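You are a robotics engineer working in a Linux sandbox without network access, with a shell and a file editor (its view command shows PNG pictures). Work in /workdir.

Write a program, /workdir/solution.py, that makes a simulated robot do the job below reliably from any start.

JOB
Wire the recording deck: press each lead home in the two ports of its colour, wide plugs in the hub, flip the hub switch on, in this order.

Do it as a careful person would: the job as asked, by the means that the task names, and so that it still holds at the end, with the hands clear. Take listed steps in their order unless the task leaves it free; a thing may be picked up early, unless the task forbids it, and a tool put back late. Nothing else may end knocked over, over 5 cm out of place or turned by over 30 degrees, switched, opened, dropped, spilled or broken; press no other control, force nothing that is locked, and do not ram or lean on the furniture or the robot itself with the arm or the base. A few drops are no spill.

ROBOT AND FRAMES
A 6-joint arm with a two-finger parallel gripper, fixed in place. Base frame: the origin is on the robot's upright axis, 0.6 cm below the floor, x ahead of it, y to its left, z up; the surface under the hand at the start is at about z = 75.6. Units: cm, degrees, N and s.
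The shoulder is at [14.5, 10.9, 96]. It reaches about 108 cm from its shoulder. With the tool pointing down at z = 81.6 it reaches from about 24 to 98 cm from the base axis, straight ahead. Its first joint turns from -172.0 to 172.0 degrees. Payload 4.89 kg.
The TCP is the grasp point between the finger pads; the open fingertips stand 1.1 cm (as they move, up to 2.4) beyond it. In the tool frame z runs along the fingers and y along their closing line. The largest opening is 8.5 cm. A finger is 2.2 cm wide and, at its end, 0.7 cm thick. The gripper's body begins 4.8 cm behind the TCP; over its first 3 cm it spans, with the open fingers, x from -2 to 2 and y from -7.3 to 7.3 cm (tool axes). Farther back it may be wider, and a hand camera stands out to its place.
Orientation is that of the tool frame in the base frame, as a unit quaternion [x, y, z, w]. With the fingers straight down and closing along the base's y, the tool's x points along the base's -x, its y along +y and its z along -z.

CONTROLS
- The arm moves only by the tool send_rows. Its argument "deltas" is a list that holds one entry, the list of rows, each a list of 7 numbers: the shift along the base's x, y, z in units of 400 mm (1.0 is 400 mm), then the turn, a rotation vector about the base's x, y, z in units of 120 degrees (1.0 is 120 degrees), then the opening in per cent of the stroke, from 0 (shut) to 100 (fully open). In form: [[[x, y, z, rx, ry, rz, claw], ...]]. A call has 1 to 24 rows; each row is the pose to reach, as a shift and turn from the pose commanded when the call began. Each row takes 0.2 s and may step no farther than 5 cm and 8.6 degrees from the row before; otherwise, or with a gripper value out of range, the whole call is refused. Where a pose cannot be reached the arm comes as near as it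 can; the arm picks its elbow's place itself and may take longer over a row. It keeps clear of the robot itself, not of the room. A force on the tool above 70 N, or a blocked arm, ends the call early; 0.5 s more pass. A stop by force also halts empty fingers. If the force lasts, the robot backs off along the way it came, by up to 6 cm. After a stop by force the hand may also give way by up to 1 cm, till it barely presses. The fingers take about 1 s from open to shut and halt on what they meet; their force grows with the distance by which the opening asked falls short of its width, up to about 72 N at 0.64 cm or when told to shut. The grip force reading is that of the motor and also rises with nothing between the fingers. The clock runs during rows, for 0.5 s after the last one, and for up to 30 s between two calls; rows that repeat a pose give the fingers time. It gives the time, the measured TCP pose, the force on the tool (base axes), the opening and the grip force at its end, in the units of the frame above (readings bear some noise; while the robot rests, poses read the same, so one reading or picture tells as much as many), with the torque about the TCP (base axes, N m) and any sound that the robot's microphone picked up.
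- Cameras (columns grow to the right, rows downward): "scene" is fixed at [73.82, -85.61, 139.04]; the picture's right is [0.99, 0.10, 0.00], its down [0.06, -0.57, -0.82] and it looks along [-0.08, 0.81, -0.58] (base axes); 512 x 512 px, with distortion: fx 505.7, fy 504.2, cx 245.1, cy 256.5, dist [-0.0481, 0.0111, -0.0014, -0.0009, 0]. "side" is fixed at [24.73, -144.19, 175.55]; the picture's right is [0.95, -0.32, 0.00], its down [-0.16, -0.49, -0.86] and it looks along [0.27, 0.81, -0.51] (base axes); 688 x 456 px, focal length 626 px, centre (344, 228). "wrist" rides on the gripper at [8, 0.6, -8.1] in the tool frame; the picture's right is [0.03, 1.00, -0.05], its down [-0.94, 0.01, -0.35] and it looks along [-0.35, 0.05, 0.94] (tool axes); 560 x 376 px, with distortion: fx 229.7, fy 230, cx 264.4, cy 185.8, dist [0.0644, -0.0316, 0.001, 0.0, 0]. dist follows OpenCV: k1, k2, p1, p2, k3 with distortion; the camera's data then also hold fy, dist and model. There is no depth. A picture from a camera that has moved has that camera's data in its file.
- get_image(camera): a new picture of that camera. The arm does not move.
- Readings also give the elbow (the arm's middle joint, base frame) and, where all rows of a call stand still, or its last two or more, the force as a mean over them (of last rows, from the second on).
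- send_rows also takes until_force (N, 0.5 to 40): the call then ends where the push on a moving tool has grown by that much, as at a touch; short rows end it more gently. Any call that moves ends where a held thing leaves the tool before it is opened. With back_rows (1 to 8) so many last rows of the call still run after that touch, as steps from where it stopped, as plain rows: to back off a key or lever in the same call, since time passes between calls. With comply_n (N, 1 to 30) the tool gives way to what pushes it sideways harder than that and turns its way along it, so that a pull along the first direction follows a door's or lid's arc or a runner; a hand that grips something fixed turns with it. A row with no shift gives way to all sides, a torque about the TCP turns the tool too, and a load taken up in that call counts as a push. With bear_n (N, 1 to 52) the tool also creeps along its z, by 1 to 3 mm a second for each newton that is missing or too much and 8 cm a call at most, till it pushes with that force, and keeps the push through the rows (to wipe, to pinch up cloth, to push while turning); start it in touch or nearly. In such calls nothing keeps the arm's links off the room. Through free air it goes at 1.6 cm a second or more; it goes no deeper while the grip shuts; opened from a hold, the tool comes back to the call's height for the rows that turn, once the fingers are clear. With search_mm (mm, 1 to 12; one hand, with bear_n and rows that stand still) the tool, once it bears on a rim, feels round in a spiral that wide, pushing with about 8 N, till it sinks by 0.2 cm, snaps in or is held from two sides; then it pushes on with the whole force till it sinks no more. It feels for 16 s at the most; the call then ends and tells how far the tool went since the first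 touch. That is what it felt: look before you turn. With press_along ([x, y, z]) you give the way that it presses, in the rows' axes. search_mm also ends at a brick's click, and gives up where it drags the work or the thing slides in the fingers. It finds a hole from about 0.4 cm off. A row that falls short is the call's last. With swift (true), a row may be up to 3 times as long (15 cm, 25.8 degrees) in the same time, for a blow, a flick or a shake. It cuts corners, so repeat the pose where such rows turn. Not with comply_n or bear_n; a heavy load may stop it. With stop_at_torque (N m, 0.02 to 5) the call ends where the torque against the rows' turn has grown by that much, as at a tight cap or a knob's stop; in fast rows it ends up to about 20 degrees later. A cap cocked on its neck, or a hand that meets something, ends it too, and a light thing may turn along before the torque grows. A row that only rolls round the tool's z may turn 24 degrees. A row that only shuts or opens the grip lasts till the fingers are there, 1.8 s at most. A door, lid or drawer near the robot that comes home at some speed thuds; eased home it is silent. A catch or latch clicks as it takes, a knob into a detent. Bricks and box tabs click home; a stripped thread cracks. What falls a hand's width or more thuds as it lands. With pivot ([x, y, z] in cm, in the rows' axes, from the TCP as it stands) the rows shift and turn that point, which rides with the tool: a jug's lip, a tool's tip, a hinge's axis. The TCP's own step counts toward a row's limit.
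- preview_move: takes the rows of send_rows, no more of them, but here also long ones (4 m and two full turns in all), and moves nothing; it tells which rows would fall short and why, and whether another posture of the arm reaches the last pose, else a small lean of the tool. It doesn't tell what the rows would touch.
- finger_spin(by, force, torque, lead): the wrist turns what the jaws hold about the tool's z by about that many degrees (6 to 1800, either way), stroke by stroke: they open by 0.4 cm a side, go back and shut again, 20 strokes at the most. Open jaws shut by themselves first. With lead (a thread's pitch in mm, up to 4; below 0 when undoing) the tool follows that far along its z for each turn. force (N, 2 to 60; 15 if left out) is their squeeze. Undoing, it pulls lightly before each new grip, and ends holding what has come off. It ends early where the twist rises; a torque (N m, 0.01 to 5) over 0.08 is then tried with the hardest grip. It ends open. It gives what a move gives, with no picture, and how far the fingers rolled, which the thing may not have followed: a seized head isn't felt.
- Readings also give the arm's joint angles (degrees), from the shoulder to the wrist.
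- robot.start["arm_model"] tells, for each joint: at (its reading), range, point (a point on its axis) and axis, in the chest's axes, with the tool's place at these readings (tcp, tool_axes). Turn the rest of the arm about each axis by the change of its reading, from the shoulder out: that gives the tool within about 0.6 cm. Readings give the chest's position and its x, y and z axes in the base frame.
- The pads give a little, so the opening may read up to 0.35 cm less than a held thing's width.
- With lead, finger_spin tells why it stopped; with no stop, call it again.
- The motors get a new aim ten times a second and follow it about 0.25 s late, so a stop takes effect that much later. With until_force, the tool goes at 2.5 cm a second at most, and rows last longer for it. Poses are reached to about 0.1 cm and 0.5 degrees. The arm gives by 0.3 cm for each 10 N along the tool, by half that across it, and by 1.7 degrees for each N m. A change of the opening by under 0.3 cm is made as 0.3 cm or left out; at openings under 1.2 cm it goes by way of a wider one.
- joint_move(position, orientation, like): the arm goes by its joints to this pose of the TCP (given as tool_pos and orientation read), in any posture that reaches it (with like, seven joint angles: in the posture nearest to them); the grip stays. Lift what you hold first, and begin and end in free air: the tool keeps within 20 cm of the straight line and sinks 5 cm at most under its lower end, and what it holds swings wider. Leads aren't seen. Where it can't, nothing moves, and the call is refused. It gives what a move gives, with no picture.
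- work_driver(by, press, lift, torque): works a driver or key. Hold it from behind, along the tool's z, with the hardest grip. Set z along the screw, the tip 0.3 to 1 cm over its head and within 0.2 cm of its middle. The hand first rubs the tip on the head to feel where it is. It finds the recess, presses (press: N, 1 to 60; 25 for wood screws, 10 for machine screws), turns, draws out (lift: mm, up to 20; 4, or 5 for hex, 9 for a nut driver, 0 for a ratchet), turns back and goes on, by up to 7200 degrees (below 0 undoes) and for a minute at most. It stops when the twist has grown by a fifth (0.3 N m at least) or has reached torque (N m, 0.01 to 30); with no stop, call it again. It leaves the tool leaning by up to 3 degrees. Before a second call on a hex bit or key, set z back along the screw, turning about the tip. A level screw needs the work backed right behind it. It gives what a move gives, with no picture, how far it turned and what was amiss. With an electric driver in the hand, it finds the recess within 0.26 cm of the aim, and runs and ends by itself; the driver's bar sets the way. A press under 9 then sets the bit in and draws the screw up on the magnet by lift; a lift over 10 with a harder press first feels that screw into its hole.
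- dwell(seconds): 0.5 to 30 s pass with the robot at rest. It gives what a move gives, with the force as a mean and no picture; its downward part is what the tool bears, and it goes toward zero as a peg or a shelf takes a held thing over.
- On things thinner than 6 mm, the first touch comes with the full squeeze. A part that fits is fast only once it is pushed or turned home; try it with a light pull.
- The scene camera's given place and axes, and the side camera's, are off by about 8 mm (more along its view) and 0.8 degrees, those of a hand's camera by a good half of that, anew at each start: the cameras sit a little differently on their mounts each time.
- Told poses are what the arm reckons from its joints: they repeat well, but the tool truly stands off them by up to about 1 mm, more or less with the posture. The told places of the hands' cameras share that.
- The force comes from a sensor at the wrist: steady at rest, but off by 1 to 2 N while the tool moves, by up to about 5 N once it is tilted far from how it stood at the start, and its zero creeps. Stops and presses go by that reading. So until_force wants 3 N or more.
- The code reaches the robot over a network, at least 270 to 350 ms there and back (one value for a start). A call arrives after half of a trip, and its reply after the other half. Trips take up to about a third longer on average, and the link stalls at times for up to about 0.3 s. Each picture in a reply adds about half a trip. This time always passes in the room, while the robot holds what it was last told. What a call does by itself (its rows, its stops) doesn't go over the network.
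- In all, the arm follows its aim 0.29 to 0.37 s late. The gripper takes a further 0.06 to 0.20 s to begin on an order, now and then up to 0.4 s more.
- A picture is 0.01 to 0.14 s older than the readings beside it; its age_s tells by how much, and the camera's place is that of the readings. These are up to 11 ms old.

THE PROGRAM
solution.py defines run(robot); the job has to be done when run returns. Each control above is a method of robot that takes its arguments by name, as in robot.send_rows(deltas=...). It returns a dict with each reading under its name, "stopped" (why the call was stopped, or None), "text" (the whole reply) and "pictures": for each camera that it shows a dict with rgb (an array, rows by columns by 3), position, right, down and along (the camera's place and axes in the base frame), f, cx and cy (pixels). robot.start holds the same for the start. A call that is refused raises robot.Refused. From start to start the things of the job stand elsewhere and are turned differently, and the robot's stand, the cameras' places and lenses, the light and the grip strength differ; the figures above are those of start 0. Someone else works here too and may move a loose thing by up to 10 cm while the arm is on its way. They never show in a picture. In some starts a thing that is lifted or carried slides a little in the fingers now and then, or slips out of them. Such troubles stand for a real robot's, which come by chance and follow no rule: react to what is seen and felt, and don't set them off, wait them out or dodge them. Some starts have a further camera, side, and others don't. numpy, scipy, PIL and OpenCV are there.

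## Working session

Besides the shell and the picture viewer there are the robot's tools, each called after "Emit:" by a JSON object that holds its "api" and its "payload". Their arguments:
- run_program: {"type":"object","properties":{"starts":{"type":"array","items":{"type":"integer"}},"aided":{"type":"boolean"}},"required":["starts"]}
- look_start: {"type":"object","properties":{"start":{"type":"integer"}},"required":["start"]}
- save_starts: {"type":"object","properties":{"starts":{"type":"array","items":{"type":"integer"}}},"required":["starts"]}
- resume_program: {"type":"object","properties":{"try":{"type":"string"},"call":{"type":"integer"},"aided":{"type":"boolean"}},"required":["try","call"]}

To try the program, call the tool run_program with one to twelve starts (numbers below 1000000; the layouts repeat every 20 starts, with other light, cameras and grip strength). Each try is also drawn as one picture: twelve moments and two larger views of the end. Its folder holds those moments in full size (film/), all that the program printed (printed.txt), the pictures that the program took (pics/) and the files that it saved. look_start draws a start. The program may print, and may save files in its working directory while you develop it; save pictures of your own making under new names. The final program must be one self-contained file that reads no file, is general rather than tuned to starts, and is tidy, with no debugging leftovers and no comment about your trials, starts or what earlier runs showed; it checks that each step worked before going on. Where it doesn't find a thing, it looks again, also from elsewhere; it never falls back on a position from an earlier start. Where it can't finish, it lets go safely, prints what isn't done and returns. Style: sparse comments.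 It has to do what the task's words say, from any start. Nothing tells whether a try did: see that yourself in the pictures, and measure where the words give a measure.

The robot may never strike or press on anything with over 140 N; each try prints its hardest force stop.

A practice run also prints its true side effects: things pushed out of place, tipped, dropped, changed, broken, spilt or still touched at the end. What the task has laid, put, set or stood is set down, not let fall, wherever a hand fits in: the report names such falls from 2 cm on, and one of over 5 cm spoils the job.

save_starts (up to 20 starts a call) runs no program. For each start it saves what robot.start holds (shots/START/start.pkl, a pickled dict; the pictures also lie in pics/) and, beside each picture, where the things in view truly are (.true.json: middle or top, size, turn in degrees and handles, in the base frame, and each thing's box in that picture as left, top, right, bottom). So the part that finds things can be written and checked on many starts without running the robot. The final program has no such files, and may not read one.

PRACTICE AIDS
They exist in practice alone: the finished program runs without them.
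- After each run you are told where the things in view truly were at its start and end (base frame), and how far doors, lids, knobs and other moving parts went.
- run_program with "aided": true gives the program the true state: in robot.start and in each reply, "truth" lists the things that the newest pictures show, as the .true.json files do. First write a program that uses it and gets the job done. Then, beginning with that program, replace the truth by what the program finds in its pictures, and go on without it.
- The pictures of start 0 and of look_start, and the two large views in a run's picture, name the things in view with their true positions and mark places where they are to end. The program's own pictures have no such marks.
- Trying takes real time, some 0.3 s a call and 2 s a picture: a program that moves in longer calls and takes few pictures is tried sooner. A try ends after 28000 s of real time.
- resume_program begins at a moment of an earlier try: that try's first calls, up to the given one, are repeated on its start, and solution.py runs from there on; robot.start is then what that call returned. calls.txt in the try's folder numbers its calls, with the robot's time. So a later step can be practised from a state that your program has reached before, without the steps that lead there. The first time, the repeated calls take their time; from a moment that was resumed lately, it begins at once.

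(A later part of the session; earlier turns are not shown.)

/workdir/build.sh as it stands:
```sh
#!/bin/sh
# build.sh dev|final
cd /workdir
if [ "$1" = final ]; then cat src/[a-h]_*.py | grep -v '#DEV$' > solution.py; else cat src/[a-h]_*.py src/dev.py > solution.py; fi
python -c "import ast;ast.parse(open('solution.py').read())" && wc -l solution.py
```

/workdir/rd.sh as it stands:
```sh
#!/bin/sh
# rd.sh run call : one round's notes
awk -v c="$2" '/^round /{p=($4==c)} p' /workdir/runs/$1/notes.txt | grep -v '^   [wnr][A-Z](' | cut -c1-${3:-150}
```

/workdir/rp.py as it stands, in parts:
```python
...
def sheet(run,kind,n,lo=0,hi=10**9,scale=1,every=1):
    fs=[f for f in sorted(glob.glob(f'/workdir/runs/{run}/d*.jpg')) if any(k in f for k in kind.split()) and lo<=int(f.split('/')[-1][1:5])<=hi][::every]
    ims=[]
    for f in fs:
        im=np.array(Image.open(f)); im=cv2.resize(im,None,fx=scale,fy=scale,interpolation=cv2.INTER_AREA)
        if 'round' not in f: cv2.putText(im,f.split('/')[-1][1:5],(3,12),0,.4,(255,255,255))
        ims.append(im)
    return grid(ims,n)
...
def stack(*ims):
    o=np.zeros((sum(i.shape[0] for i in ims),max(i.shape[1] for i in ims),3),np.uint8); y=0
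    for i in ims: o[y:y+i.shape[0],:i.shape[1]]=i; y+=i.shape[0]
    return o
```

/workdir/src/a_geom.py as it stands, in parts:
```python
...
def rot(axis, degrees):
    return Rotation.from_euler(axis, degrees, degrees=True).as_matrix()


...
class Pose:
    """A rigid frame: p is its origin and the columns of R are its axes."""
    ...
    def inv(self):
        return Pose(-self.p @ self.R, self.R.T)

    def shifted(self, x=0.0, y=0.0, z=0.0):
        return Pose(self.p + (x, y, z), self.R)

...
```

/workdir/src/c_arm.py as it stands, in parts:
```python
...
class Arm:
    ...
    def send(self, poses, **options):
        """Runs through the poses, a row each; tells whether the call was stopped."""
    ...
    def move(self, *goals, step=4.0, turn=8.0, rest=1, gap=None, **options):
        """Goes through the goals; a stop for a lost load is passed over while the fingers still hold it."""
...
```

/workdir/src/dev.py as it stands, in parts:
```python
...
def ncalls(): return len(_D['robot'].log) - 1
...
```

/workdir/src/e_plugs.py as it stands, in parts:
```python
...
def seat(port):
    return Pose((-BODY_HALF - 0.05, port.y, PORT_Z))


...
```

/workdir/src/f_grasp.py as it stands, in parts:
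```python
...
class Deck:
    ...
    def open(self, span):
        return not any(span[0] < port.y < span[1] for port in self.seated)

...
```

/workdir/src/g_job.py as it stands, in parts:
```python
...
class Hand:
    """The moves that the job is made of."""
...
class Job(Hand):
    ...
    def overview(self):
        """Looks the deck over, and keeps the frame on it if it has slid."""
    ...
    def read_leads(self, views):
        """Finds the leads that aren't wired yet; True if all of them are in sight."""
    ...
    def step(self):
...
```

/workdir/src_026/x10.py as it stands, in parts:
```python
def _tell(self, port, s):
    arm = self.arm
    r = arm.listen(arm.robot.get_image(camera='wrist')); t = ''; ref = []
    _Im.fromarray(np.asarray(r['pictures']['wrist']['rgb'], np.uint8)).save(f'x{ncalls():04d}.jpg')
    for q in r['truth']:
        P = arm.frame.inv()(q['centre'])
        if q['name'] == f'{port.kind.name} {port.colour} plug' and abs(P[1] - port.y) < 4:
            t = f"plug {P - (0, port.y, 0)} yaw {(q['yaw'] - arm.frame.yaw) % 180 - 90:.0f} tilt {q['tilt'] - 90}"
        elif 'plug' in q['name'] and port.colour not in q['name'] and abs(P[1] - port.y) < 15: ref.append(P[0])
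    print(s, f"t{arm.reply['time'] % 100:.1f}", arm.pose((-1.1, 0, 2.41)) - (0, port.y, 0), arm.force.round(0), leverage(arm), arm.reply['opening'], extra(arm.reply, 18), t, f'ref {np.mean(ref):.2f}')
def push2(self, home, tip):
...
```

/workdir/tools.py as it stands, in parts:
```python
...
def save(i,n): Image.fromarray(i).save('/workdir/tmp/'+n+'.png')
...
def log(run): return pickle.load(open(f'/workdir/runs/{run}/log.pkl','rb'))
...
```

```bash
cd /workdir && grep -h -A2 "draw back" runs/031_start*/notes.txt runs/026_start*/notes.txt | grep -v landed | cut -c1-170; python - <<'E'
from tools import *
L=log('031_start14')
for i in (565,566,567,1022,1023,1116,1117,1169,1170,1171,1172):
    x=L[i]
    if x[0]=='send_rows': d=np.array(x[1]['deltas'][0]); print(i,len(d),(d[-1][:3]*40).round(2),(d[-1][3:6]*120).round(1),round(d[-1][6]*.0852,2),x[2]['tool_pos'],x[2]['force'],x[2]['opening'],x[2]['joint angles'])
E
./rd.sh 031_start14 1000 150 | tail -n +7
```

```text
  -> draw back [-24.  24.   0.] [-3.64 -0.85]
   drawn [-2.91 -0.78 -0.02] [23.42  1.46 42.5 ] ['stops so far: 1, the hardest at 70 N']
--
  -> draw back [-24.  24.   0.] [-4.7  -1.61]
   drawn [-5.   -1.75 -1.21] [-0.32 -0.49  4.  ] ['stops so far: 4, the hardest at 157 N', 'stopped in row 4: the force on the tool passed its limit at ']
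--
  -> draw back [-24.  24.   0.] [-4.19 -1.36]
   drawn [-3.51 -1.17 -0.08] [22.35  4.99 41.  ] ['stops so far: 4, the hardest at 157 N']
--
  -> draw back [-24.  24.   0.] [-5.17 -1.98]
   drawn [-5.03 -1.87 -1.21] [-1.5   0.14  4.3 ] ['stops so far: 5, the hardest at 157 N', 'stopped in row 5: the force on the tool passed its limit at ']
--
  -> draw back [-24.  24.   0.] [-4.7  -1.78]
   drawn [-5.09 -1.87 -1.21] [-0.93 -0.77  3.8 ] ['stops so far: 6, the hardest at 157 N', 'stopped in row 4: the force on the tool passed its limit at ']
--
  -> draw back [-24.  24.   0.] [-4.73 -2.26]
   drawn [-4.39 -2.16  0.08] [12.9   4.57 47.  ] 
--
  -> draw back [-24.  24.   0.] [-4.34 -2.01]
   drawn [-4.   -1.93  0.09] [11.94  5.4  47.2 ] 
--
  -> draw back [-24.  24.   0.] [-5.76 -2.86]
   drawn [-5.42 -2.71  0.08] [13.49  4.54 47.  ] 
--
  -> draw back [-10. -29.   0.] [-0.95 -2.82]
   drawn [-0.63 -2.48 -0.02] [ 2.77 27.36 46.99] 
--
  -> draw back [-10. -29.   0.] [-0.95 -2.82]
   drawn [-0.61 -2.01 -0.03] [ 0.84 25.01 42.89] 
--
  -> draw back [-10. -29.   0.] [-0.95 -2.82]
   drawn [-0.63 -2.03 -0.02] [ 1.71 25.31 42.69] 
--
  -> draw back [-23.  21.   0.] [-3.9  -1.72]
   drawn [-3.59 -1.61 -0.06] [13.58  5.96 44.8 ] 
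--
  -> draw back [-23.  24.   0.] [-4.1  -1.71]
   drawn [-3.74 -1.64 -0.06] [15.18  5.06 43.  ] 
--
  -> draw back [-22. -29.   0.] [-3.22  0.33]
   drawn [-2.79  0.11  0.05] [23.32  0.96 45.  ] 
--
  -> draw back [-22. -29.   0.] [-3.22  0.33]
   drawn [-2.63  0.07  0.05] [26.21  2.25 48.  ] 
--
  -> draw back [-16.  21.   0.] [-3.13 -0.59]
   drawn [-2.69 -0.53 -0.06] [18.29  4.88 41.8 ] 
--
  -> draw back [-23. -29.   0.] [-5.52  1.2 ]
   drawn [-5.11  1.04 -0.02] [17.68 -1.37 47.8 ] 
565 15 [1.1  0.06 0.2 ] [0. 0. 0.] 0.8 [76.83, 40.87, 78.39] [-1.4, -1.0, 0.5] 0.76 [20.6, 56.4, 0.0, 59.0, 115.2, 90.2, 17.0]
566 10 [-0.01 -0.04 -2.36] [ 0.4 -0.2 -0.4] 0.8 [76.86, 40.89, 78.31] [-2.2, -3.2, 5.2] 0.76 [20.5, 56.5, 0.0, 59.0, 115.3, 89.9, 17.0]
567 10 [ 0.09 -0.05 -2.23] [-0.3  2.6 -0.3] 0.8 [76.91, 40.77, 78.16] [-8.5, -4.7, 39.9] 0.8 [20.3, 57.7, 0.0, 56.5, 112.1, 89.5, 17.1]
1023 5 [-0.05  0.6  -0.1 ] [0. 0. 0.] 0.98 [77.29, 41.14, 78.87] [-4.5, 0.1, 5.0] 0.68 [20.0, 56.5, 0.0, 58.4, 115.0, 87.9, 15.0]
1117 13 [-0.12 -0.52  2.08] [-0.2 -0.5  0.3] 4.0 [78.77, 41.16, 78.21] [-0.8, -1.5, 6.4] 2.6 [18.3, 71.7, 0.0, 25.9, 81.3, 83.2, 12.9]
1169 6 [-0.   0.  -1.2] [-0.  0.  0.] 0.0 [59.4, 36.96, 78.11] [-0.4, -0.5, 1.8] 0.0 [22.8, 37.0, 0.0, 97.9, 135.4, 89.9, 20.6]
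1170 24 [-4.38 -1.67 -2.2 ] [0. 0. 0.] 0.0 [56.05, 35.55, 78.06] [15.9, 5.2, 44.3] 0.0 [23.0, 33.3, 0.0, 106.4, 142.7, 90.4, 20.7]
1171 4 [-0.82 -0.31 -0.  ] [0. 0. 0.] 0.0 [54.43, 35.03, 76.92] [-0.3, -0.5, 4.0] 0.0 [23.0, 33.2, 0.0, 108.3, 143.0, 90.3, 20.7]
1172 4 [ 0. -0.  1.] [-0. -0.  0.] 0.0 [54.52, 35.02, 77.84] [0.3, -0.9, 0.7] 0.0 [23.0, 32.3, 0.0, 108.1, 141.9, 90.3, 20.6]
   close [-0.    0.02 -0.  ] 0 0.85
   grasp cost 0.01 firm True body True gap 2.34 [-0.45  0.    0.22] skew 0 lean 8 z 0.45 true [-0.16 -0.05 -0.07] 180 tilt 90
   landed [ 0.02  0.01 -0.01] ['stops so far: 1, the hardest at 70 N']
   shut 1.28 57.8 ['stops so far: 1, the hardest at 70 N']
   carried [-0.9  -0.4   1.25] 1.32 ['stops so far: 1, the hardest at 70 N']
   held [ 0.01  0.01 -0.01] pitch 0.8 score 0.65 kept 0.63 true [-0.09 -0.12 -0.03] 179 tilt 90
   blocked [-0.27 -0.04  1.72] [ 0.46 -2.85  0.2 ] ['stops so far: 1, the hardest at 70 N', 'stopped in row 15: the force on the tool changed by as mu
      -0.65 [-0.69  0.08 -0.01] [-1.86 -0.31 -0.15] 1.28 ['stops so far: 1, the hardest at 70 N']
      -0.30 [-0.51  0.09  0.02] [-7.42 -0.46 -1.04] 1.28 ['stops so far: 1, the hardest at 70 N']
      jab -0.72 [ 0.06  0.04 -0.04] [-1.62 -0.16  4.  ] ['stops so far: 1, the hardest at 70 N']
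      0.43 [ 0.17  0.08 -0.03] [-8.88 -1.31  2.14] 1.28 ['stops so far: 1, the hardest at 70 N']
      0.68 [ 0.34  0.07 -0.01] [-9.62 -1.5   2.85] 1.28 ['stops so far: 1, the hardest at 70 N']
     @open [-0.42 -0.39  2.45] plug [-1.42 -0.27  0.38] yaw 45 tilt 0
     @down [-1.67 -0.42  0.26] plug [-1.42 -0.27  0.58] yaw 45 tilt 9
     @shut 0.98 0.68 7.9 [-2.11  0.31  0.73] plug [-1.04  0.7   0.38] yaw 46 tilt 1
   FAILED
  shift [ 0.6   0.   -0.32] [ 0.43  0.   -0.43] 22 13
```

```bash
cd /workdir && for f in 5 6 7 8; do echo "--- x$f"; grep -v "_Im\|print(s\|for q in\|P = \|q\['name'\]\|t = f" src/x$f.py | cut -c1-170 | head -30; done; for r in 019_start4 020_start3 021_start4; do echo $r; head -30 runs/$r/printed.txt | cut -c1-140; done
```

```text
--- x5

def _roll(self, plug, gripped, first_side):
    arm = self.arm
    axis = flat(gripped * centred(plug.pose, gripped))
    self.release()
    arm.move(gripped.shifted(z=4), step=1)
    tools = [axis * hand_at((-3.3, -0.25 * first_side), 0, a, 0) for a in (90, -90, 0)]
    tool = next(t for t in tools if self.deck.fits(t, 0))
    self.route(tool.shifted(z=4), gap=0, rest=3)
    ims = []
    def shot(s):
        aim = arm.aim; v = arm.look(); arm.aim = aim
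        note('   roll', s, (axis.inv() * arm.pose).p - (0, 0, 2.41), arm.force, extra(arm.reply, 20), _true(plug._replace(pose=axis)))
        q = v.project(axis((-1, 0, 0.5))) * 2
        ims.append(cv2.getRectSubPix(cv2.resize(np.uint8(v.rgb), None, fx=2, fy=2, interpolation=cv2.INTER_CUBIC), (260, 160), (float(q[0]), float(q[1]))))
    arm.move(tool.shifted(z=1.5), step=0.6); shot('above')
    arm.move(tool.shifted(z=0.2), step=0.2, rest=2); shot('down')
    for d in (0.35, 0.7, 1.0):
        arm.move(tool.shifted(*(axis.R[:2, 1] * d * first_side), 0.2), step=0.1, rest=2); shot(d)
    arm.move(arm.pose.shifted(z=1.5), step=0.15, rest=3); shot('up')
Hand.roll_over = _roll
--- x6

def experiment(job):
    Deck.crossed = lambda s, lead, frame=None: flip
    for colour, y, flip in [('yellow', 24, False), ('red', -5, True), ('red', -5, True), ('red', -5, True), ('white', -16, False), (None, 0, 0)]:
        views = job.overview(); job.read_leads(views); show_round(job, views, job.plugs)
        if colour: job.relocate(next(l for l in job.leads if l.colour == colour), y, 2.5)
--- x7

SLACK, WIDE_OPEN, DOWN, JAB = 0, 0.7, 0, 0
def _tell(self, port, s):
    arm = self.arm
    r = arm.robot.get_image(camera='wrist'); t = ''
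def _lever(self, port, middle):
    arm, latched = self.arm, self.arm.latched
    edge = Pose((-PAD_HALF, 0, SHUT_REACH))
    def stance(x, z, lean=0.0):
        return Pose((x, port.y, z), attitude(0, lean)) * edge.inv()
    behind = middle - BODY_HALF - 0.7
    wide, aside = 2.4 if abs(port.y) < HUB_HALF else 3.4, -0.5 * (port.y > WALL_Y - 7)
    arm.move(stance(behind, PORT_Z).shifted(y=aside), step=0.4, until_force=7, gap=wide); _tell(self, port, 'back')
    arm.move(stance(behind, 0.15).shifted(y=aside), step=0.3, until_force=5); _tell(self, port, 'down')
    arm.move(stance(behind, (arm.pose * edge).p[2] + 0.1), gap=SLEEVE_GAP, rest=4); _tell(self, port, 'narrow')
    arm.move(stance(behind, -0.4), step=0.1, until_force=4); _tell(self, port, 'floor')
    z = (arm.pose * edge).p[2] + 0.08
    arm.move(stance(behind, z), stance(behind + 1.5, z), step=0.1, until_force=6); _tell(self, port, 'touch')
    x = (arm.pose * edge).p[0]
    for lean in range(0, -13, -3):
        arm.move(stance(x, z - 1.5, lean), step=0.3, turn=1.5, rest=2); _tell(self, port, lean)
        if arm.latched > latched: break
Hand.lever = _lever
_push = Hand.push
def push2(self, home, tip):
    r = _push(self, home, tip)
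    port = min(self.deck.ports, key=lambda p: abs(p.y - home.p[1])); _tell(self, port, 'pushed'); return r
Hand.push = push2
def experiment(job):
    job.read_leads(job.overview()); job.step()
--- x8

def _tell(self, port, s):
    arm = self.arm
    r = arm.robot.get_image(camera='wrist'); t = ''; ref = []
def push2(self, home, tip):
    arm = self.arm
    port = min(self.deck.ports, key=lambda p: abs(p.y - home.p[1]))
    for depth in (-0.65, -0.3):
        arm.move(home.shifted(x=depth), step=0.2, rest=2)
    onset = arm.pose.p[0] - home.p[0] + arm.force[0] / 30
    _tell(self, port, f'onset {onset:.2f}')
    for jab in (1.4, 2.0, 2.8):
        arm.move(home.shifted(x=onset, z=-0.3), step=0.2, rest=2); _tell(self, port, 'ready')
        arm.send([home.shifted(x=onset + x, z=-0.3) for x in (jab, 0.8, 0.8)]); _tell(self, port, f'jab {jab}')
        if arm.heard('snap'): break
        onset = arm.pose.p[0] - home.p[0] + arm.force[0] / 30
    raise LookupError
Hand.push = push2
def experiment(job):
    job.read_leads(job.overview()); job.step()
019_start4
pushed [-0.39 -0.    2.37] [-9.  0.  0.] 1.27  plug [-1.15  0.05  2.31] yaw 0 tilt 0
released [-0.39 -0.    2.38] [-0.  0. -0.] 1.99  plug [-1.15  0.05  2.21] yaw -1 tilt 3
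wait [-0.39 -0.    2.37] [-0.  0. -0.] 1.99  plug [-1.15  0.05  2.21] yaw -1 tilt 3
back [-3.15 -0.07  1.88] [1. 0. 0.] 1.99  plug [-1.15  0.05  2.21] yaw -1 tilt 3
narrow [-3.15 -0.07  1.87] [0. 0. 0.] 0.8  plug [-1.15  0.05  2.21] yaw -1 tilt 3
down [-3.16 -0.07  0.26] [1. 1. 0.] 0.8  plug [-1.15  0.05  2.01] yaw -1 tilt 10
touch [-2.52 -0.03  0.19] [-1. -0. -0.] 0.8 ['stopped in row 11:'] plug [-1.15  0.05  1.91] yaw -1 tilt 11
0 [-2.49  0.01 -0.03] [-8. -2. 26.] 0.84  plug [-1.15  0.05  1.81] yaw -1 tilt 15
-3 [-2.47 -0.02 -0.04] [-10.  -3.  25.] 0.84  plug [-1.15  0.05  1.81] yaw -1 tilt 16
-6 [-2.53 -0.02 -0.05] [-15.  -4.  26.] 0.8  plug [-1.05  0.02  1.81] yaw -1 tilt 16
-9 [-2.53  0.01 -0.02] [-15.  -4.  26.] 0.8  plug [-0.93  0.09  1.81] yaw -1 tilt 16
-12 [-2.63  0.01 -0.04] [-15.  -4.  27.] 0.8  plug [-0.93  0.09  1.81] yaw -2 tilt 17
020_start3
pushed [-0.48  0.05  2.38] [-8. -0. -1.] 1.29  plug [-1.38  0.03  2.39] yaw 1 tilt 0
released [-0.43  0.05  2.43] [ 0. -0. -0.] 1.96  plug [-1.31 -0.19  2.29] yaw 6 tilt 2
wait [-0.43  0.05  2.43] [ 0. -0. -0.] 1.96  plug [-1.31 -0.19  2.29] yaw 6 tilt 2
back [-3.12 -0.02  1.94] [ 1. -0.  0.] 1.96  plug [-1.31 -0.33  2.19] yaw 9 tilt 5
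narrow [-3.12 -0.02  1.94] [1. 0. 0.] 0.73  plug [-1.31 -0.04  2.19] yaw 3 tilt 6
down [-3.05 -0.03  0.39] [1. 0. 1.] 0.73  plug [-1.24 -0.12  1.69] yaw 2 tilt 20
touch [-2.56  0.    0.31] [-1.  0. -1.] 0.73 ['stopped in row 10:'] plug [-1.24  0.03  1.59] yaw 1 tilt 23
0 [-2.5   0.01 -0.01] [-7. -2. 25.] 0.73  plug [-1.17 -0.05  1.39] yaw 1 tilt 28
-3 [-2.52 -0.   -0.03] [-9. -3. 25.] 0.73  plug [-1.17 -0.05  1.39] yaw 1 tilt 28
-6 [-2.54  0.01 -0.02] [-10.  -4.  25.] 0.73  plug [-1.17 -0.05  1.39] yaw 1 tilt 29
-9 [-2.55 -0.01 -0.03] [-11.  -3.  25.] 0.73  plug [-1.1   0.02  1.39] yaw 1 tilt 29
-12 [-2.61  0.02 -0.04] [-14.  -4.  27.] 0.73  plug [-1.1   0.02  1.39] yaw 1 tilt 30
021_start4
pushed [0.16 0.04 2.37] [-8. -0.  0.] 1.27  plug [-0.64  0.01  2.31] yaw 0 tilt 0
back [-2.66  0.    2.41] [1. 0. 0.] 3.4  plug [-0.64  0.01  2.31] yaw 0 tilt 1
down [-2.63  0.    0.18] [ 0. -0.  0.] 3.4  plug [-0.64  0.01  2.31] yaw 0 tilt 1
narrow [-2.65  0.03  0.29] [0. 0. 0.] 0.8  plug [-0.64  0.01  2.31] yaw 0 tilt 1
floor [-2.65  0.01 -0.03] [ 1. -0.  1.] 0.8 ['stopped in row 7: '] plug [-0.64  0.01  2.21] yaw 0 tilt 4
touch [-1.94  0.05 -0.02] [-1. -0. -0.] 0.8 ['stopped in row 11:'] plug [-0.64  0.01  2.11] yaw 0 tilt 5
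0 [-1.93  0.03 -0.03] [-9.  1. 26.] 0.76  plug [-0.64  0.01  2.11] yaw 0 tilt 5
-3 [-1.94  0.04 -0.04] [-12.  -0.  27.] 0.76  plug [-0.52  0.08  2.11] yaw -1 tilt 5
-6 [-1.92  0.02 -0.04] [-11.   0.  26.] 0.76  plug [-0.42  0.06  2.11] yaw -1 tilt 5
-9 [-1.91  0.05 -0.03] [-9. -0. 27.] 0.76 ['heard: snap'] plug [-0.23  0.01  2.11] yaw -1 tilt 6
```

```bash
cd /workdir && python - <<'E'
s=open('src/x10.py').read()
head=s[:s.index('def push2')].replace("abs(P[1] - port.y) < 15","abs(P[1] - port.y) < 9").replace("    _Im.fromarray(np.asarray(r['pictures']['wrist']['rgb'], np.uint8)).save(f'x{ncalls():04d}.jpg')\n","")
open('src/x12.py','w').write(head+'''def push2(self, home, tip):
    arm = self.arm
    port = min(self.deck.ports, key=lambda p: abs(p.y - home.p[1]))
    hold = home.inv() * seat(port)
    for depth in (-0.65, -0.3, 0, 0.3):
        arm.move(home.shifted(x=depth), step=0.2, rest=2)
    _tell(self, port, 'pushed')
    latched = arm.latched
    for z in (-0.25, -0.5, -0.75, -1.0, -1.25):
        arm.move(home.shifted(x=depth, z=z), step=0.2, rest=1)
        depth += 0.25
        arm.move(home.shifted(x=depth, z=z), step=0.2, rest=2); _tell(self, port, f'z {z}')
        if arm.latched > latched: break
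    raise LookupError
Hand.push = push2
def experiment(job):
    job.read_leads(job.overview()); job.step()
''')
E
python mkres.py x12 1 018_start4:196 018_start3:388
```

```text
1925 solution.py
```

Emit:
{"api": "resume_program", "payload": {"try": "018_start3", "call": 387, "aided": true}}

```text
start 3: the program ran to its end; ended at 946 s after 36 calls; force stops 0; side effects: rd red b is still touched; picture: runs/032_start3/film.png
truly, at the start (base frame, cm): red lead middle [41.6, 45.8, 75.5]; wide red plug middle [47.0, 55.7, 75.7], turned -45.0 degrees; narrow red plug middle [49.9, 52.7, 75.7], turned -44.0 degrees; yellow lead middle [19.1, 74.0, 75.4]; wide yellow plug middle [29.5, 78.1, 75.7], turned -112.0 degrees; narrow yellow plug middle [29.8, 71.0, 75.7], turned -100.0 degrees; green lead middle [57.9, 30.9, 75.5]; wide green plug middle [58.2, 41.0, 75.7], turned -36.0 degrees; narrow green plug middle [65.9, 40.3, 75.7], turned -11.0 degrees; white lead middle [36.1, 54.5, 75.7]; wide white plug middle [44.8, 62.7, 75.8], turned -18.0 degrees; narrow white plug middle [42.5, 59.8, 75.7], turned -36.0 degrees; orange lead middle [47.5, 40.2, 75.5]; round orange plug middle [53.4, 50.8, 75.8], turned -39.0 degrees; round orange plug middle [58.4, 43.8, 75.8], turned -65.0 degrees; blue lead middle [30.3, 62.2, 75.5]
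truly, at the end (base frame, cm): red lead middle [27.3, 64.3, 76.2]; wide red plug middle [40.7, 55.0, 75.7], turned 84.0 degrees; narrow red plug middle [28.7, 80.5, 77.6], turned 135.0 degrees; yellow lead middle [30.9, 64.2, 77.0]; wide yellow plug middle [44.6, 64.8, 77.6], turned 134.0 degrees; narrow yellow plug middle [33.4, 76.0, 77.7], turned 135.0 degrees; green lead middle [31.4, 63.3, 76.6]; wide green plug middle [42.2, 67.1, 77.6], turned 134.0 degrees; narrow green plug middle [37.9, 71.4, 77.6], turned 134.0 degrees; white lead middle [47.5, 38.0, 75.5]; wide white plug middle [54.4, 48.3, 75.7], turned -22.0 degrees; narrow white plug middle [56.7, 41.3, 75.7], turned -43.0 degrees; orange lead middle [53.3, 31.8, 75.6]; round orange plug middle [59.0, 41.9, 75.8], turned -46.0 degrees; round orange plug middle [63.7, 37.1, 75.8], turned -51.0 degrees; blue lead middle [56.2, 30.3, 75.5]
pushed t37.7 [-0.62  0.06  2.35] [-9.  0.  1.] P 1 1.29  plug [-1.38  0.03  2.39] yaw -0 tilt 0 ref -1.07
z -0.25 t41.6 [-0.41  0.06  2.31] [-10.  -0.   5.] P 4 1.29  plug [-1.17 -0.04  2.29] yaw -0 tilt 0 ref -0.85
z -0.5 t45.6 [-0.03  0.03  2.3 ] [-9. -1. 10.] P 3 1.29 ['heard: snap'] plug [-0.82  0.02  2.29] yaw -0 tilt 1 ref -0.71
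EXC
```

Emit:
{"api": "resume_program", "payload": {"try": "018_start4", "call": 195, "aided": true}}

```text
start 4: the program ran to its end; ended at 521 s after 45 calls; force stops 0; side effects: rd green b is still touched; picture: runs/033_start4/film.png
truly, at the start (base frame, cm): red lead middle [60.5, 23.1, 77.1]; wide red plug middle [67.6, 33.0, 77.4], turned -44.0 degrees; narrow red plug middle [72.4, 20.9, 77.4], turned -92.0 degrees; yellow lead middle [51.7, 52.3, 77.1]; wide yellow plug middle [63.0, 55.3, 77.4], turned -79.0 degrees; narrow yellow plug middle [61.7, 52.1, 77.4], turned -73.0 degrees; green lead middle [60.6, 9.2, 77.4]; wide green plug middle [71.6, 6.8, 77.4], turned -119.0 degrees; narrow green plug middle [68.8, 1.6, 77.4], turned -124.0 degrees; white lead middle [55.8, 33.6, 77.1]; wide white plug middle [64.1, 39.0, 77.4], turned -77.0 degrees; narrow white plug middle [67.6, 35.9, 77.4], turned -72.0 degrees; orange lead middle [60.2, 11.5, 77.2]; round orange plug middle [69.5, 14.7, 77.5], turned -85.0 degrees; round orange plug middle [72.2, 13.5, 77.5], turned -75.0 degrees; blue lead middle [53.1, 45.6, 77.2]
truly, at the end (base frame, cm): red lead middle [65.2, 3.3, 77.3]; wide red plug middle [76.3, 1.8, 77.4], turned 105.0 degrees; narrow red plug middle [74.9, 10.0, 77.4], turned 108.0 degrees; yellow lead middle [53.5, 53.5, 77.1]; wide yellow plug middle [64.4, 55.9, 77.4], turned -83.0 degrees; narrow yellow plug middle [64.2, 51.3, 77.4], turned -89.0 degrees; green lead middle [57.3, 41.5, 77.5]; wide green plug middle [66.6, 36.2, 77.4], turned 87.0 degrees; narrow green plug middle [69.1, 45.4, 79.0], turned 105.0 degrees; white lead middle [59.3, 16.8, 77.1]; wide white plug middle [68.5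, 23.0, 77.4], turned -76.0 degrees; narrow white plug middle [71.0, 16.3, 77.4], turned -74.0 degrees; orange lead middle [50.7, 54.0, 77.4]; round orange plug middle [59.9, 49.9, 77.5], turned 80.0 degrees; round orange plug middle [63.0, 52.8, 77.5], turned 77.0 degrees; blue lead middle [62.9, 1.4, 77.2]
pushed t2.1 [-0.6   0.    2.34] [-5. -0. -1.] P -3 1.27  plug [-1.37  0.    2.31] yaw 0 tilt 0 ref -6.41
z -0.25 t5.9 [-0.43  0.02  2.33] [-9. -1.  4.] P 3 1.27  plug [-1.15  0.05  2.31] yaw 0 tilt 0 ref -6.20
z -0.5 t9.6 [-0.15  0.03  2.33] [-10.   1.  10.] P 6 1.27  plug [-0.83  0.07  2.31] yaw 0 tilt 0 ref -5.92
z -0.75 t13.3 [0.17 0.03 2.3 ] [-11.  -1.  13.] P 7 1.27  plug [-0.54 -0.01  2.31] yaw 0 tilt 1 ref -5.60
z -1.0 t17.0 [0.43 0.02 2.1 ] [-11.   1.  14.] P 7 1.27  plug [-0.32  0.03  2.11] yaw 0 tilt 4 ref -5.35
z -1.25 t20.9 [0.65 0.02 1.86] [-12.   1.  13.] P 4 1.31  plug [-0.13 -0.02  2.01] yaw 0 tilt 9 ref -5.10
EXC
```

```bash
cd /workdir && for r in 022_start3 023_start4; do echo $r; head -30 runs/$r/printed.txt | cut -c1-140; done; python - <<'E'
s=open('src/x12.py').read()
a=s.index("    for z in (-0.25"); b=s.index("    raise LookupError")
open('src/x13.py','w').write(s[:a].replace('0, 0.3)','0, 0.3, 0.55)')+'''    def about(x, axis, a, z=0):
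        P = seat(port).shifted(x=depth, z=z)
        return P * Pose((x, 0, 0), rot(axis, a)) * Pose((-x, 0, 0)) * hold.inv()
    for name, x, axis, a in (('yaw tip', 1.9, 'z', 4), ('pitch tip', 1.9, 'y', 4), ('roll', 0, 'x', 4), ('yaw tail', -1, 'z', 3), ('pitch 8', 1.9, 'y', 8), ('yaw 8', 1.9, 'z', 8), ('roll 8', 0, 'x', 8)):
        depth += 0.1
        arm.send([about(x, axis, a * k) for k in (1, 1, 0, -1, -1, 0) * 3 + (0, 0)]); _tell(self, port, name)
        if arm.latched > latched: break
'''+s[b:])
E
python mkres.py x13 1 018_start4:196 018_start3:388
```

```text
022_start3
pushed [-0.41  0.05  2.31] [-8. -1.  1.] 1.29  plug [-1.24  0.03  2.19] yaw 1 tilt 4
back [-3.09 -0.41  2.42] [ 1.  0. -0.] 3.36  plug [-1.17 -0.47  2.19] yaw 14 tilt 6
down [-3.08 -0.39  0.18] [ 0. -0.  1.] 3.36  plug [-1.17 -0.47  2.19] yaw 16 tilt 6
narrow [-3.12  0.05  0.27] [ 0. -0.  0.] 0.73  plug [-1.24  0.03  2.09] yaw 1 tilt 6
floor [-3.12  0.05 -0.02] [ 1. -0.  1.] 0.73 ['stopped in row 7: '] plug [-1.24  0.03  2.09] yaw 1 tilt 8
touch [-2.55  0.03 -0.02] [-1.  0.  0.] 0.73 ['stopped in row 11:'] plug [-1.24  0.03  1.99] yaw 1 tilt 10
0 [-2.56  0.04 -0.03] [-8. -3. 25.] 0.73  plug [-1.24  0.03  1.99] yaw 1 tilt 10
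-3 [-2.55  0.03 -0.01] [-13.  -3.  25.] 0.73  plug [-1.24  0.03  1.99] yaw 1 tilt 10
-6 [-2.66  0.04 -0.02] [-14.  -4.  25.] 0.73  plug [-1.24  0.03  1.99] yaw 1 tilt 10
-9 [-2.7   0.05 -0.  ] [-16.  -3.  26.] 0.73  plug [-1.1   0.03  1.99] yaw 1 tilt 10
-12 [-2.67  0.05 -0.03] [-17.  -4.  27.] 0.73  plug [-0.96  0.02  1.99] yaw 1 tilt 11
023_start4
onset -0.73 [-1.12  0.03  2.37] [-7.  0.  0.] 1.27  plug [-1.88  0.03  2.31] yaw 0 tilt 0 ref -5.94
ready [-1.24  0.07  2.33] [-0.  0.  4.] 1.27  plug [-1.97  0.06  2.31] yaw 0 tilt 1 ref -5.94
jab 1.4 [-0.34  0.04  2.34] [2. 1. 3.] 1.27  plug [-1.15  0.05  2.31] yaw 0 tilt 1 ref -5.51
ready [-0.34  0.04  2.34] [-5.  0.  6.] 1.27  plug [-1.15  0.05  2.31] yaw 0 tilt 0 ref -5.51
jab 2.0 [0.52 0.04 2.04] [ 1.  0. -0.] 1.27  plug [-0.23  0.01  2.01] yaw 0 tilt 0 ref -4.81
ready [0.51 0.04 2.04] [ 1.  1. -0.] 1.27  plug [-0.23  0.01  2.01] yaw 0 tilt 0 ref -4.81
jab 2.8 [1.37 0.   2.09] [ 1.  1. -0.] 1.27  plug [ 0.6  -0.01  2.11] yaw 0 tilt 0 ref -4.18
EXC
1925 solution.py
```

Emit:
{"api": "resume_program", "payload": {"try": "018_start4", "call": 195, "aided": true}}

```text
start 4: the program ran to its end; ended at 542 s after 45 calls; force stops 0; side effects: rd green b is still touched; picture: runs/034_start4/film.png
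truly, at the start (base frame, cm): red lead middle [60.5, 23.1, 77.1]; wide red plug middle [67.6, 33.0, 77.4], turned -44.0 degrees; narrow red plug middle [72.4, 20.9, 77.4], turned -92.0 degrees; yellow lead middle [51.7, 52.3, 77.1]; wide yellow plug middle [63.0, 55.3, 77.4], turned -79.0 degrees; narrow yellow plug middle [61.7, 52.1, 77.4], turned -73.0 degrees; green lead middle [60.6, 9.2, 77.4]; wide green plug middle [71.6, 6.8, 77.4], turned -119.0 degrees; narrow green plug middle [68.8, 1.6, 77.4], turned -124.0 degrees; white lead middle [55.8, 33.6, 77.1]; wide white plug middle [64.1, 39.0, 77.4], turned -77.0 degrees; narrow white plug middle [67.6, 35.9, 77.4], turned -72.0 degrees; orange lead middle [60.2, 11.5, 77.2]; round orange plug middle [69.5, 14.7, 77.5], turned -85.0 degrees; round orange plug middle [72.2, 13.5, 77.5], turned -75.0 degrees; blue lead middle [53.1, 45.6, 77.2]
truly, at the end (base frame, cm): red lead middle [65.2, 3.2, 77.3]; wide red plug middle [76.3, 1.8, 77.4], turned 105.0 degrees; narrow red plug middle [74.9, 10.0, 77.4], turned 108.0 degrees; yellow lead middle [53.5, 53.5, 77.1]; wide yellow plug middle [64.4, 56.0, 77.4], turned -83.0 degrees; narrow yellow plug middle [64.2, 51.3, 77.4], turned -89.0 degrees; green lead middle [57.4, 41.4, 77.7]; wide green plug middle [66.9, 36.1, 77.4], turned 86.0 degrees; narrow green plug middle [69.0, 45.4, 79.2], turned 105.0 degrees; white lead middle [59.3, 16.7, 77.1]; wide white plug middle [68.5, 23.0, 77.4], turned -75.0 degrees; narrow white plug middle [71.0, 16.3, 77.4], turned -74.0 degrees; orange lead middle [50.7, 54.0, 77.4]; round orange plug middle [59.9, 49.9, 77.5], turned 80.0 degrees; round orange plug middle [63.0, 52.8, 77.5], turned 77.0 degrees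; blue lead middle [62.9, 1.4, 77.2]
pushed t3.2 [-0.33  0.01  2.26] [-8.  1. -0.] P 1 1.27  plug [-1.05  0.02  2.21] yaw 0 tilt 3 ref -5.85
yaw tip t8.6 [-0.2   0.02  2.29] [-7. -0. -2.] P -2 1.27  plug [-0.86 -0.03  2.21] yaw 0 tilt 3 ref -5.75
pitch tip t14.0 [0.06 0.   2.28] [-4. -0. -1.] P -2 1.27  plug [-0.64  0.01  2.21] yaw 0 tilt 3 ref -5.50
roll t19.5 [0.08 0.01 2.28] [-5. -0. -2.] P -2 1.27  plug [-0.64  0.01  2.21] yaw 0 tilt 3 ref -5.50
yaw tail t24.9 [0.13 0.01 2.28] [-7. -1. -1.] P -2 1.27  plug [-0.54 -0.01  2.21] yaw 0 tilt 2 ref -5.50
pitch 8 t30.3 [0.37 0.03 2.28] [-2.  0. -1.] P -1 1.27  plug [-0.32  0.03  2.21] yaw 0 tilt 3 ref -5.10
yaw 8 t35.7 [0.4  0.04 2.28] [-5. -1. -0.] P -2 1.27  plug [-0.32  0.03  2.21] yaw 0 tilt 3 ref -5.10
roll 8 t41.3 [0.5  0.02 2.29] [-4.  1. -0.] P -2 1.31  plug [-0.23  0.01  2.21] yaw 0 tilt 3 ref -5.10
EXC
```

```bash
cd /workdir && cat > lv.py <<'E'
import sys,glob,re,os
for d in sorted(glob.glob(f'/workdir/runs/{sys.argv[1]}*'),key=lambda d:int(d.split('start')[-1])):
    if not os.path.exists(d+'/notes.txt'): continue
    for r in re.split(r'\nround ',open(d+'/notes.txt').read())[1:]:
        if '@open' not in r and ' lever ' not in r: continue
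        m=re.search(r'-> (\w+) (\w+) (?:to )?(\S+)',r); out=[]
        st=re.findall(r'\n      (?:jab )?-?\d\.\d\d \[(.*?)\] \[(.*?)\]',r)
        for l in r.split('\n'):
            k=re.match(r'\s+@(open|down).*?(?:plug \[(.*?)\] yaw (\S+) tilt (\S+))?$',l)
            if k and k[2]: out.append(f'{k[1][0]}:z{float(k[2].split()[2]):.1f} y{k[3]} t{k[4]}')
            k=re.match(r'\s+lever (\S+) .* P (\S+)(.*)',l)
            if k and ('snap' in k[3] or k[1]=='-18'): out.append(f'L{k[1]} P{k[2]}'+'+'*('snap' in k[3])+' |')
        print(d.split('start')[-1],r.split()[2],m[1][0]+m[2][0].upper(),m[3],'F',[round(float(x)) for x in st[-1][1].split()] if st else '',' '.join(out[:6]))
E
python lv.py 031
```

```text
0 448 nR 27.5 F [-10, -1, 2] o:z2.4 y0 t0 d:z2.4 y0 t0 L-9 P9+ |
1 597 nR 27.5 F [-11, 0, 1] o:z2.4 y11 t2 d:z2.4 y11 t2 L-9 P19+ |
4 202 nG 14.5 F [-9, -1, 2] o:z0.4 y-14 t0 d:z0.4 y-14 t0 L-18 P21 | o:z0.4 y-6 t0 d:z0.4 y-6 t0 L-18 P3 |
4 286 wG 8.5 F [-9, -1, 2] o:z2.3 y-0 t-1 d:z2.3 y-0 t-1 L-12 P11+ |
4 334 nG 14.5 F [-8, 1, 1] o:z2.3 y0 t1 d:z2.3 y0 t1 L-6 P8+ |
4 430 nY 21.0 F [-8, 1, 1] o:z0.4 y-4 t0 d:z0.4 y-4 t0 L-18 P-1 | o:z0.4 y-3 t0 d:z0.4 y-3 t0 L-18 P1 |
4 547 nY 21.0 F [-8, 1, 2] o:z2.3 y0 t0 d:z2.3 y0 t0 L-9 P11+ |
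4 621 nR 27.5 F [-7, 0, 1] o:z2.3 y2 t0 d:z2.3 y2 t0 L-12 P13+ |
4 853 rO -20.5 F [-9, 1, 3] o:z2.4 y0 t-1 d:z2.4 y0 t-1 L-12 P20+ |
4 901 rB -27.2 F [-7, 0, 2] L-15 P17+ |
14 398 nY 21.0 F [-10, -1, 0] o:z0.4 y32 t0 d:z0.4 y32 t0 L-18 P31 | o:z0.4 y27 t0 d:z0.4 y27 t0 L-18 P3 |
14 482 nY 21.0 F [-11, -1, 3] o:z2.3 y-0 t0 d:z2.3 y-0 t0 L-6 P13+ |
14 527 nR 27.5 F [-10, -2, 2] o:z1.7 y10 t17 d:z1.7 y10 t17 L-18 P61 | o:z0.4 y42 t0 d:z0.5 y39 t6 L-18 P9 |
14 747 rB -27.2 F [-7, -1, 2] L-15 P14+ |
14 1000 nR 27.5 F [-10, -2, 3] o:z0.4 y45 t0 d:z0.6 y45 t9
14 1069 nR 27.5 F [-11, -2, 3] o:z0.4 y33 t0 d:z0.4 y33 t0 L-18 P46 | o:z0.4 y32 t0 d:z0.4 y31 t0 L-18 P18 |
14 1210 nR 27.5 F [-10, -2, 3] o:z0.4 y31 t0 d:z0.4 y31 t0 L-18 P33 | o:z0.4 y32 t0 d:z0.5 y28 t4 L-18 P10 |
14 1338 nR 27.5 F [-9, 0, 1] o:z0.4 y36 t0 d:z0.4 y36 t0 L-18 P57 | o:z0.4 y30 t0 d:z0.4 y30 t0 L-18 P5 |
17 360 nY 21.0 F [-8, -1, 3] o:z0.5 y29 t0 d:z0.5 y29 t0 L-18 P12 | o:z0.5 y23 t0 d:z0.5 y23 t0 L-18 P10 |
17 444 nY 21.0 F [-7, 0, 1] o:z0.5 y24 t0 d:z0.5 y24 t0 L-18 P3 | o:z0.5 y22 t0 d:z0.5 y22 t0 L-18 P11 |
17 550 nY 21.0 F [-8, -1, 2] o:z1.7 y3 t21 d:z1.7 y3 t21 L-18 P25 | o:z1.7 y-1 t22 d:z1.7 y-1 t22 L-18 P6 |
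17 660 nY 21.0 F [-8, 0, 2] o:z1.7 y2 t21 d:z1.7 y2 t21 L-18 P26 | o:z1.7 y-1 t23 d:z1.7 y-1 t23 L-18 P19 |
17 765 nY 21.0 F [-8, -1, 2] o:z0.8 y32 t12 d:z0.8 y32 t12 L-18 P16 | o:z0.8 y24 t13 d:z0.8 y24 t13 L-18 P9 |
17 876 nY 21.0 F [-7, 0, 1] o:z0.8 y21 t13 d:z0.8 y21 t13 L-18 P45 | o:z0.8 y19 t13 d:z0.8 y19 t13 L-18 P11 |
17 987 nY 21.0 F [-8, -1, 2] L-18 P7 | L-18 P2 | o:z0.8 y17 t14 d:z0.8 y17 t14 L-18 P63 |
17 1281 nY 21.0 F [-8, -2, 1] L-18 P21 | L-18 P3 | o:z0.8 y16 t14 d:z0.8 y16 t14 L-18 P59 |
17 1365 nY 21.0 F [-8, 0, 2] L-18 P38 | o:z0.8 y17 t14 d:z0.8 y17 t14 L-18 P4 | o:z0.8 y13 t14 d:z0.8 y13 t14
17 1503 nY 21.0 F [-8, 0, 2] o:z1.7 y1 t23 d:z1.7 y1 t23 L-18 P10 | o:z1.6 y-0 t24 d:z1.6 y-0 t24 L-18 P12 |
```

```bash
cd /workdir && ./build.sh dev >/dev/null; grep -h "^round" runs/031_start22/notes.txt | tail -9; ./rd.sh 031_start22 662 140 | tail -n +3;  ./rd.sh 031_start22 690 140 | tail -n +3; python - <<'E'
from rp import *
save(sheet('031_start22','round',2,600,760,0.8),'a')
E
```

```text
round 16 call 565 t 1288 seated 9 latched 9 slid 0.0
round 17 call 600 t 1367 seated 10 latched 10 slid 0.0
round 18 call 634 t 1475 seated 11 latched 11 slid 0.0
round 19 call 662 t 1537 seated 11 latched 11 slid 0.0
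round 20 call 690 t 1599 seated 11 latched 11 slid 0.0
round 21 call 728 t 1691 seated 12 latched 12 slid 2.8
round 22 call 749 t 1738 seated 12 latched 12 slid 2.8
round 23 call 770 t 1787 seated 12 latched 12 slid 2.8
round 24 call 791 t 1836 seated 12 latched 12 slid 2.8
  plan 0.0 B[-32,-24]1
   round [ -3.21 -24.88   0.55] 9 score 0.81 grasp 2.9 cost 3.6
  -> round blue to -1.7
   close [ 0.13 -0.01  0.  ] 0 0.84
   grasp cost 2.91 firm False body False gap 1.74 [-2.9  -0.    0.22] skew -0 lean 8 z 0.55 
   landed [ 0.05 -0.03 -0.06] ['stopped in row 4: the force on the tool changed by as much a']
   shut 0.6 85.8 
   aside [-10.25 -22.5 ] 1
   carried [-0.25 -0.23  1.07] 0.6 
  shift [0. 0. 0.] [ 0.  0. -0.] 22 17
   seat blue -27.2 [-0.18 -0.13 -0.04] 0.68 [0.99 0.99 0.97]
  plan 0.0 B[-34,-18]1
   round [ -7.57 -19.21   0.55] 44 score 0.65 grasp 0.8 cost 1.0
  -> round blue to -1.7
   close [-0.01  0.01 -0.  ] 0 0.56
   grasp cost 0.79 firm True body True gap 2.24 PART [ 0.2 -2.3  1.2] [-0.8  -0.    0.22] skew 0 lean 8 z 0.55 
   landed [ 0.03 -0.01  0.06] 
   landed [ 0.04 -0.01 -0.01] 
   shut 1.2 88.4 
   carried [-0.55 -0.57  1.24] 1.2 
   held [ 0.02  0.01 -0.  ] pitch -0.1 score 0.44 kept 0.43 
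      -0.85 [-0.85  0.06  0.01] [-0.77 -0.49  1.28] 1.2 
      -0.50 [-0.58  0.03  0.03] [-4.   -1.01  2.1 ] 1.2 
      -0.15 [-0.34  0.    0.  ] [-7.49 -0.82  2.2 ] 1.2 
      jab -0.59 [0.06 0.01 0.03] [-9.73 -1.19  5.5 ] ['heard: snap']
  shift [0.4  3.   0.49] [0.32 3.03 0.53] 20 11
```

View /workdir/tmp/a.png

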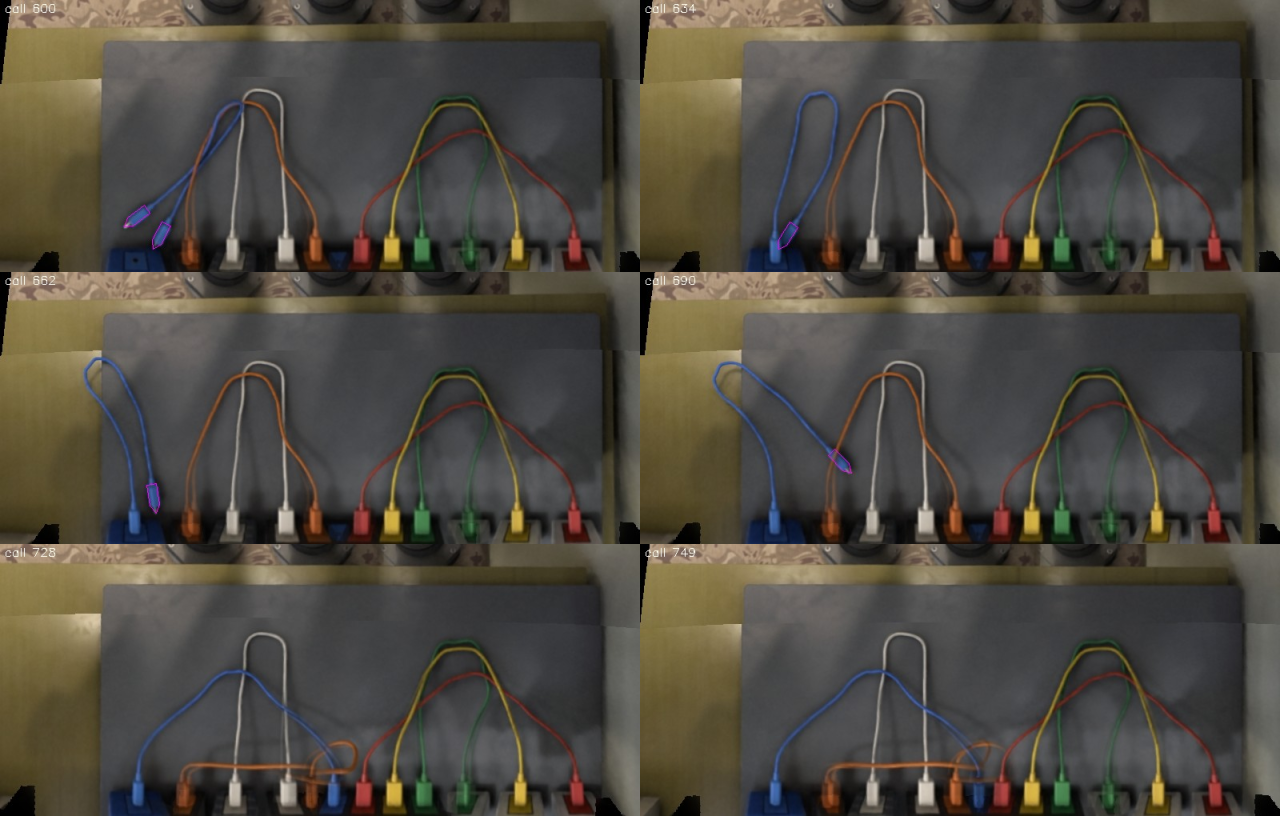

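```bash
cd /workdir && python - <<'E'
from rp import *
a=sheet('031_start17','round',3,290,770,0.55); b=sheet('031_start14','round',3,390,530,0.55); c=sheet('031_start14','round',3,990,1070,0.55)
save(stack(a,b,c),'a')
E
./rd.sh 031_start4 202 130 | sed -n 9,18p;  ./rd.sh 031_start4 334 130 | sed -n 9,19p; ./rd.sh 031_start4 430 130 | sed -n 10,20p; ./rd.sh 031_start4 547 130 | sed -n 10,20p
```

```text
   shut 1.31 29.0 
   carried [0.57 0.57 0.08] 1.31 
   held [ 0.    0.04 -0.  ] pitch -0.2 score 0.62 kept 0.62 true [-0.03 -0.05 -0.02] 180 tilt 90
      -0.65 [-0.7   0.03 -0.02] [-1.16  0.55 -0.86] 1.27 
      -0.30 [-0.5   0.05  0.01] [-8.34 -1.01  0.  ] 1.27 
      jab -0.72 [ 0.13  0.04 -0.04] [0.18 0.68 3.3 ] 
      0.43 [ 0.32  0.07 -0.01] [-3.16  0.46  1.24] 1.27 
      0.68 [0.42 0.05 0.01] [-8.67 -0.31  2.15] 1.27 
      0.93 [0.55 0.04 0.03] [-9.34 -0.87  2.43] 1.27 
     @open [-0.12  0.12  2.36] plug [-3.19  0.18  0.42] yaw -14 tilt 0
   carried [ 0.57  1.12 -0.26] 1.27 
   held [-0.01  0.01  0.  ] pitch -0.0 score 0.55 kept 0.54 true [-0.08 -0.02 -0.08] -179 tilt 90
      -0.65 [-0.68 -0.   -0.02] [-0.88  0.63  0.16] 1.27 
      -0.30 [-0.53  0.01 -0.  ] [-6.24  1.02  1.27] 1.27 
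      jab -0.72 [ 0.12 -0.02 -0.  ] [1.43 1.44 3.1 ] 
      0.43 [ 0.21 -0.02  0.01] [-8.6   0.67  1.37] 1.27 
      0.68 [ 0.42 -0.02  0.02] [-8.33  0.68  0.86] 1.27 
     @open [-0.28 -0.03  2.35] plug [-0.98  0.03  2.32] yaw 0 tilt 1
     @down [-1.63 -0.05  0.13] plug [-0.98  0.03  2.32] yaw 0 tilt 1
     @shut 0.97 1.27 15.3 [-1.64 -0.04  0.04] plug [-1.   -0.07  2.32] yaw 0 tilt 1
      lever 0 [-0.68 -0.01 -0.01] [-13.67  -3.22  26.65] P -5 
   shut 1.31 28.8 
   carried [ 0.65  0.56 -0.2 ] 1.27 
   held [-0.05  0.   -0.  ] pitch -0.0 score 0.71 kept 0.71 true [-0.04  0.01 -0.05] -180 tilt 90
      -0.65 [-0.73  0.06  0.  ] [-0.93  1.25  0.31] 1.27 
      -0.30 [-0.54  0.07  0.02] [-7.03  1.01  0.49] 1.27 
      jab -0.72 [ 0.08  0.05 -0.06] [1.05 0.87 2.8 ] 
      0.43 [0.2  0.1  0.02] [-6.96 -0.01  1.61] 1.27 
      0.68 [0.37 0.1  0.02] [-7.88  1.14  1.42] 1.27 
     @open [-0.35  0.16  2.34] plug [-3.    0.05  0.42] yaw -4 tilt 0
     @down [-1.71  0.11  0.04] plug [-3.    0.05  0.42] yaw -4 tilt 0
     @shut 0.97 1.31 16.8 [-1.67  0.14 -0.02] plug [-3.07  0.17  0.42] yaw 0 tilt 0
   held [-0.02 -0.   -0.  ] pitch 0.1 score 0.72 kept 0.71 true [ 0.   -0.01 -0.1 ] -179 tilt 90
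      -0.65 [-0.71 -0.12  0.  ] [-1.47  0.81 -0.76] 1.27 
      -0.30 [-0.52 -0.06  0.  ] [-7.29 -0.47 -0.12] 1.27 
      jab -0.72 [ 0.17 -0.03 -0.03] [0.7  1.28 2.9 ] 
      0.43 [ 0.19 -0.02 -0.01] [-5.82  1.45  1.79] 1.27 
      0.68 [ 0.39 -0.01  0.  ] [-7.75  0.82  1.9 ] 1.27 
     @open [-0.31 -0.04  2.38] plug [-1.05 -0.04  2.32] yaw 0 tilt 0
     @down [-1.64 -0.06  0.14] plug [-1.05 -0.04  2.32] yaw 0 tilt 0
     @shut 0.97 1.27 16.9 [-1.64 -0.06  0.05] plug [-1.05 -0.04  2.32] yaw 1 tilt 0
      lever 0 [-0.66 -0.02 -0.01] [-13.14  -4.41  25.95] P -8 
      lever -3 [-0.56 -0.04 -0.03] [-11.91  -3.74  26.51] P 7 
```

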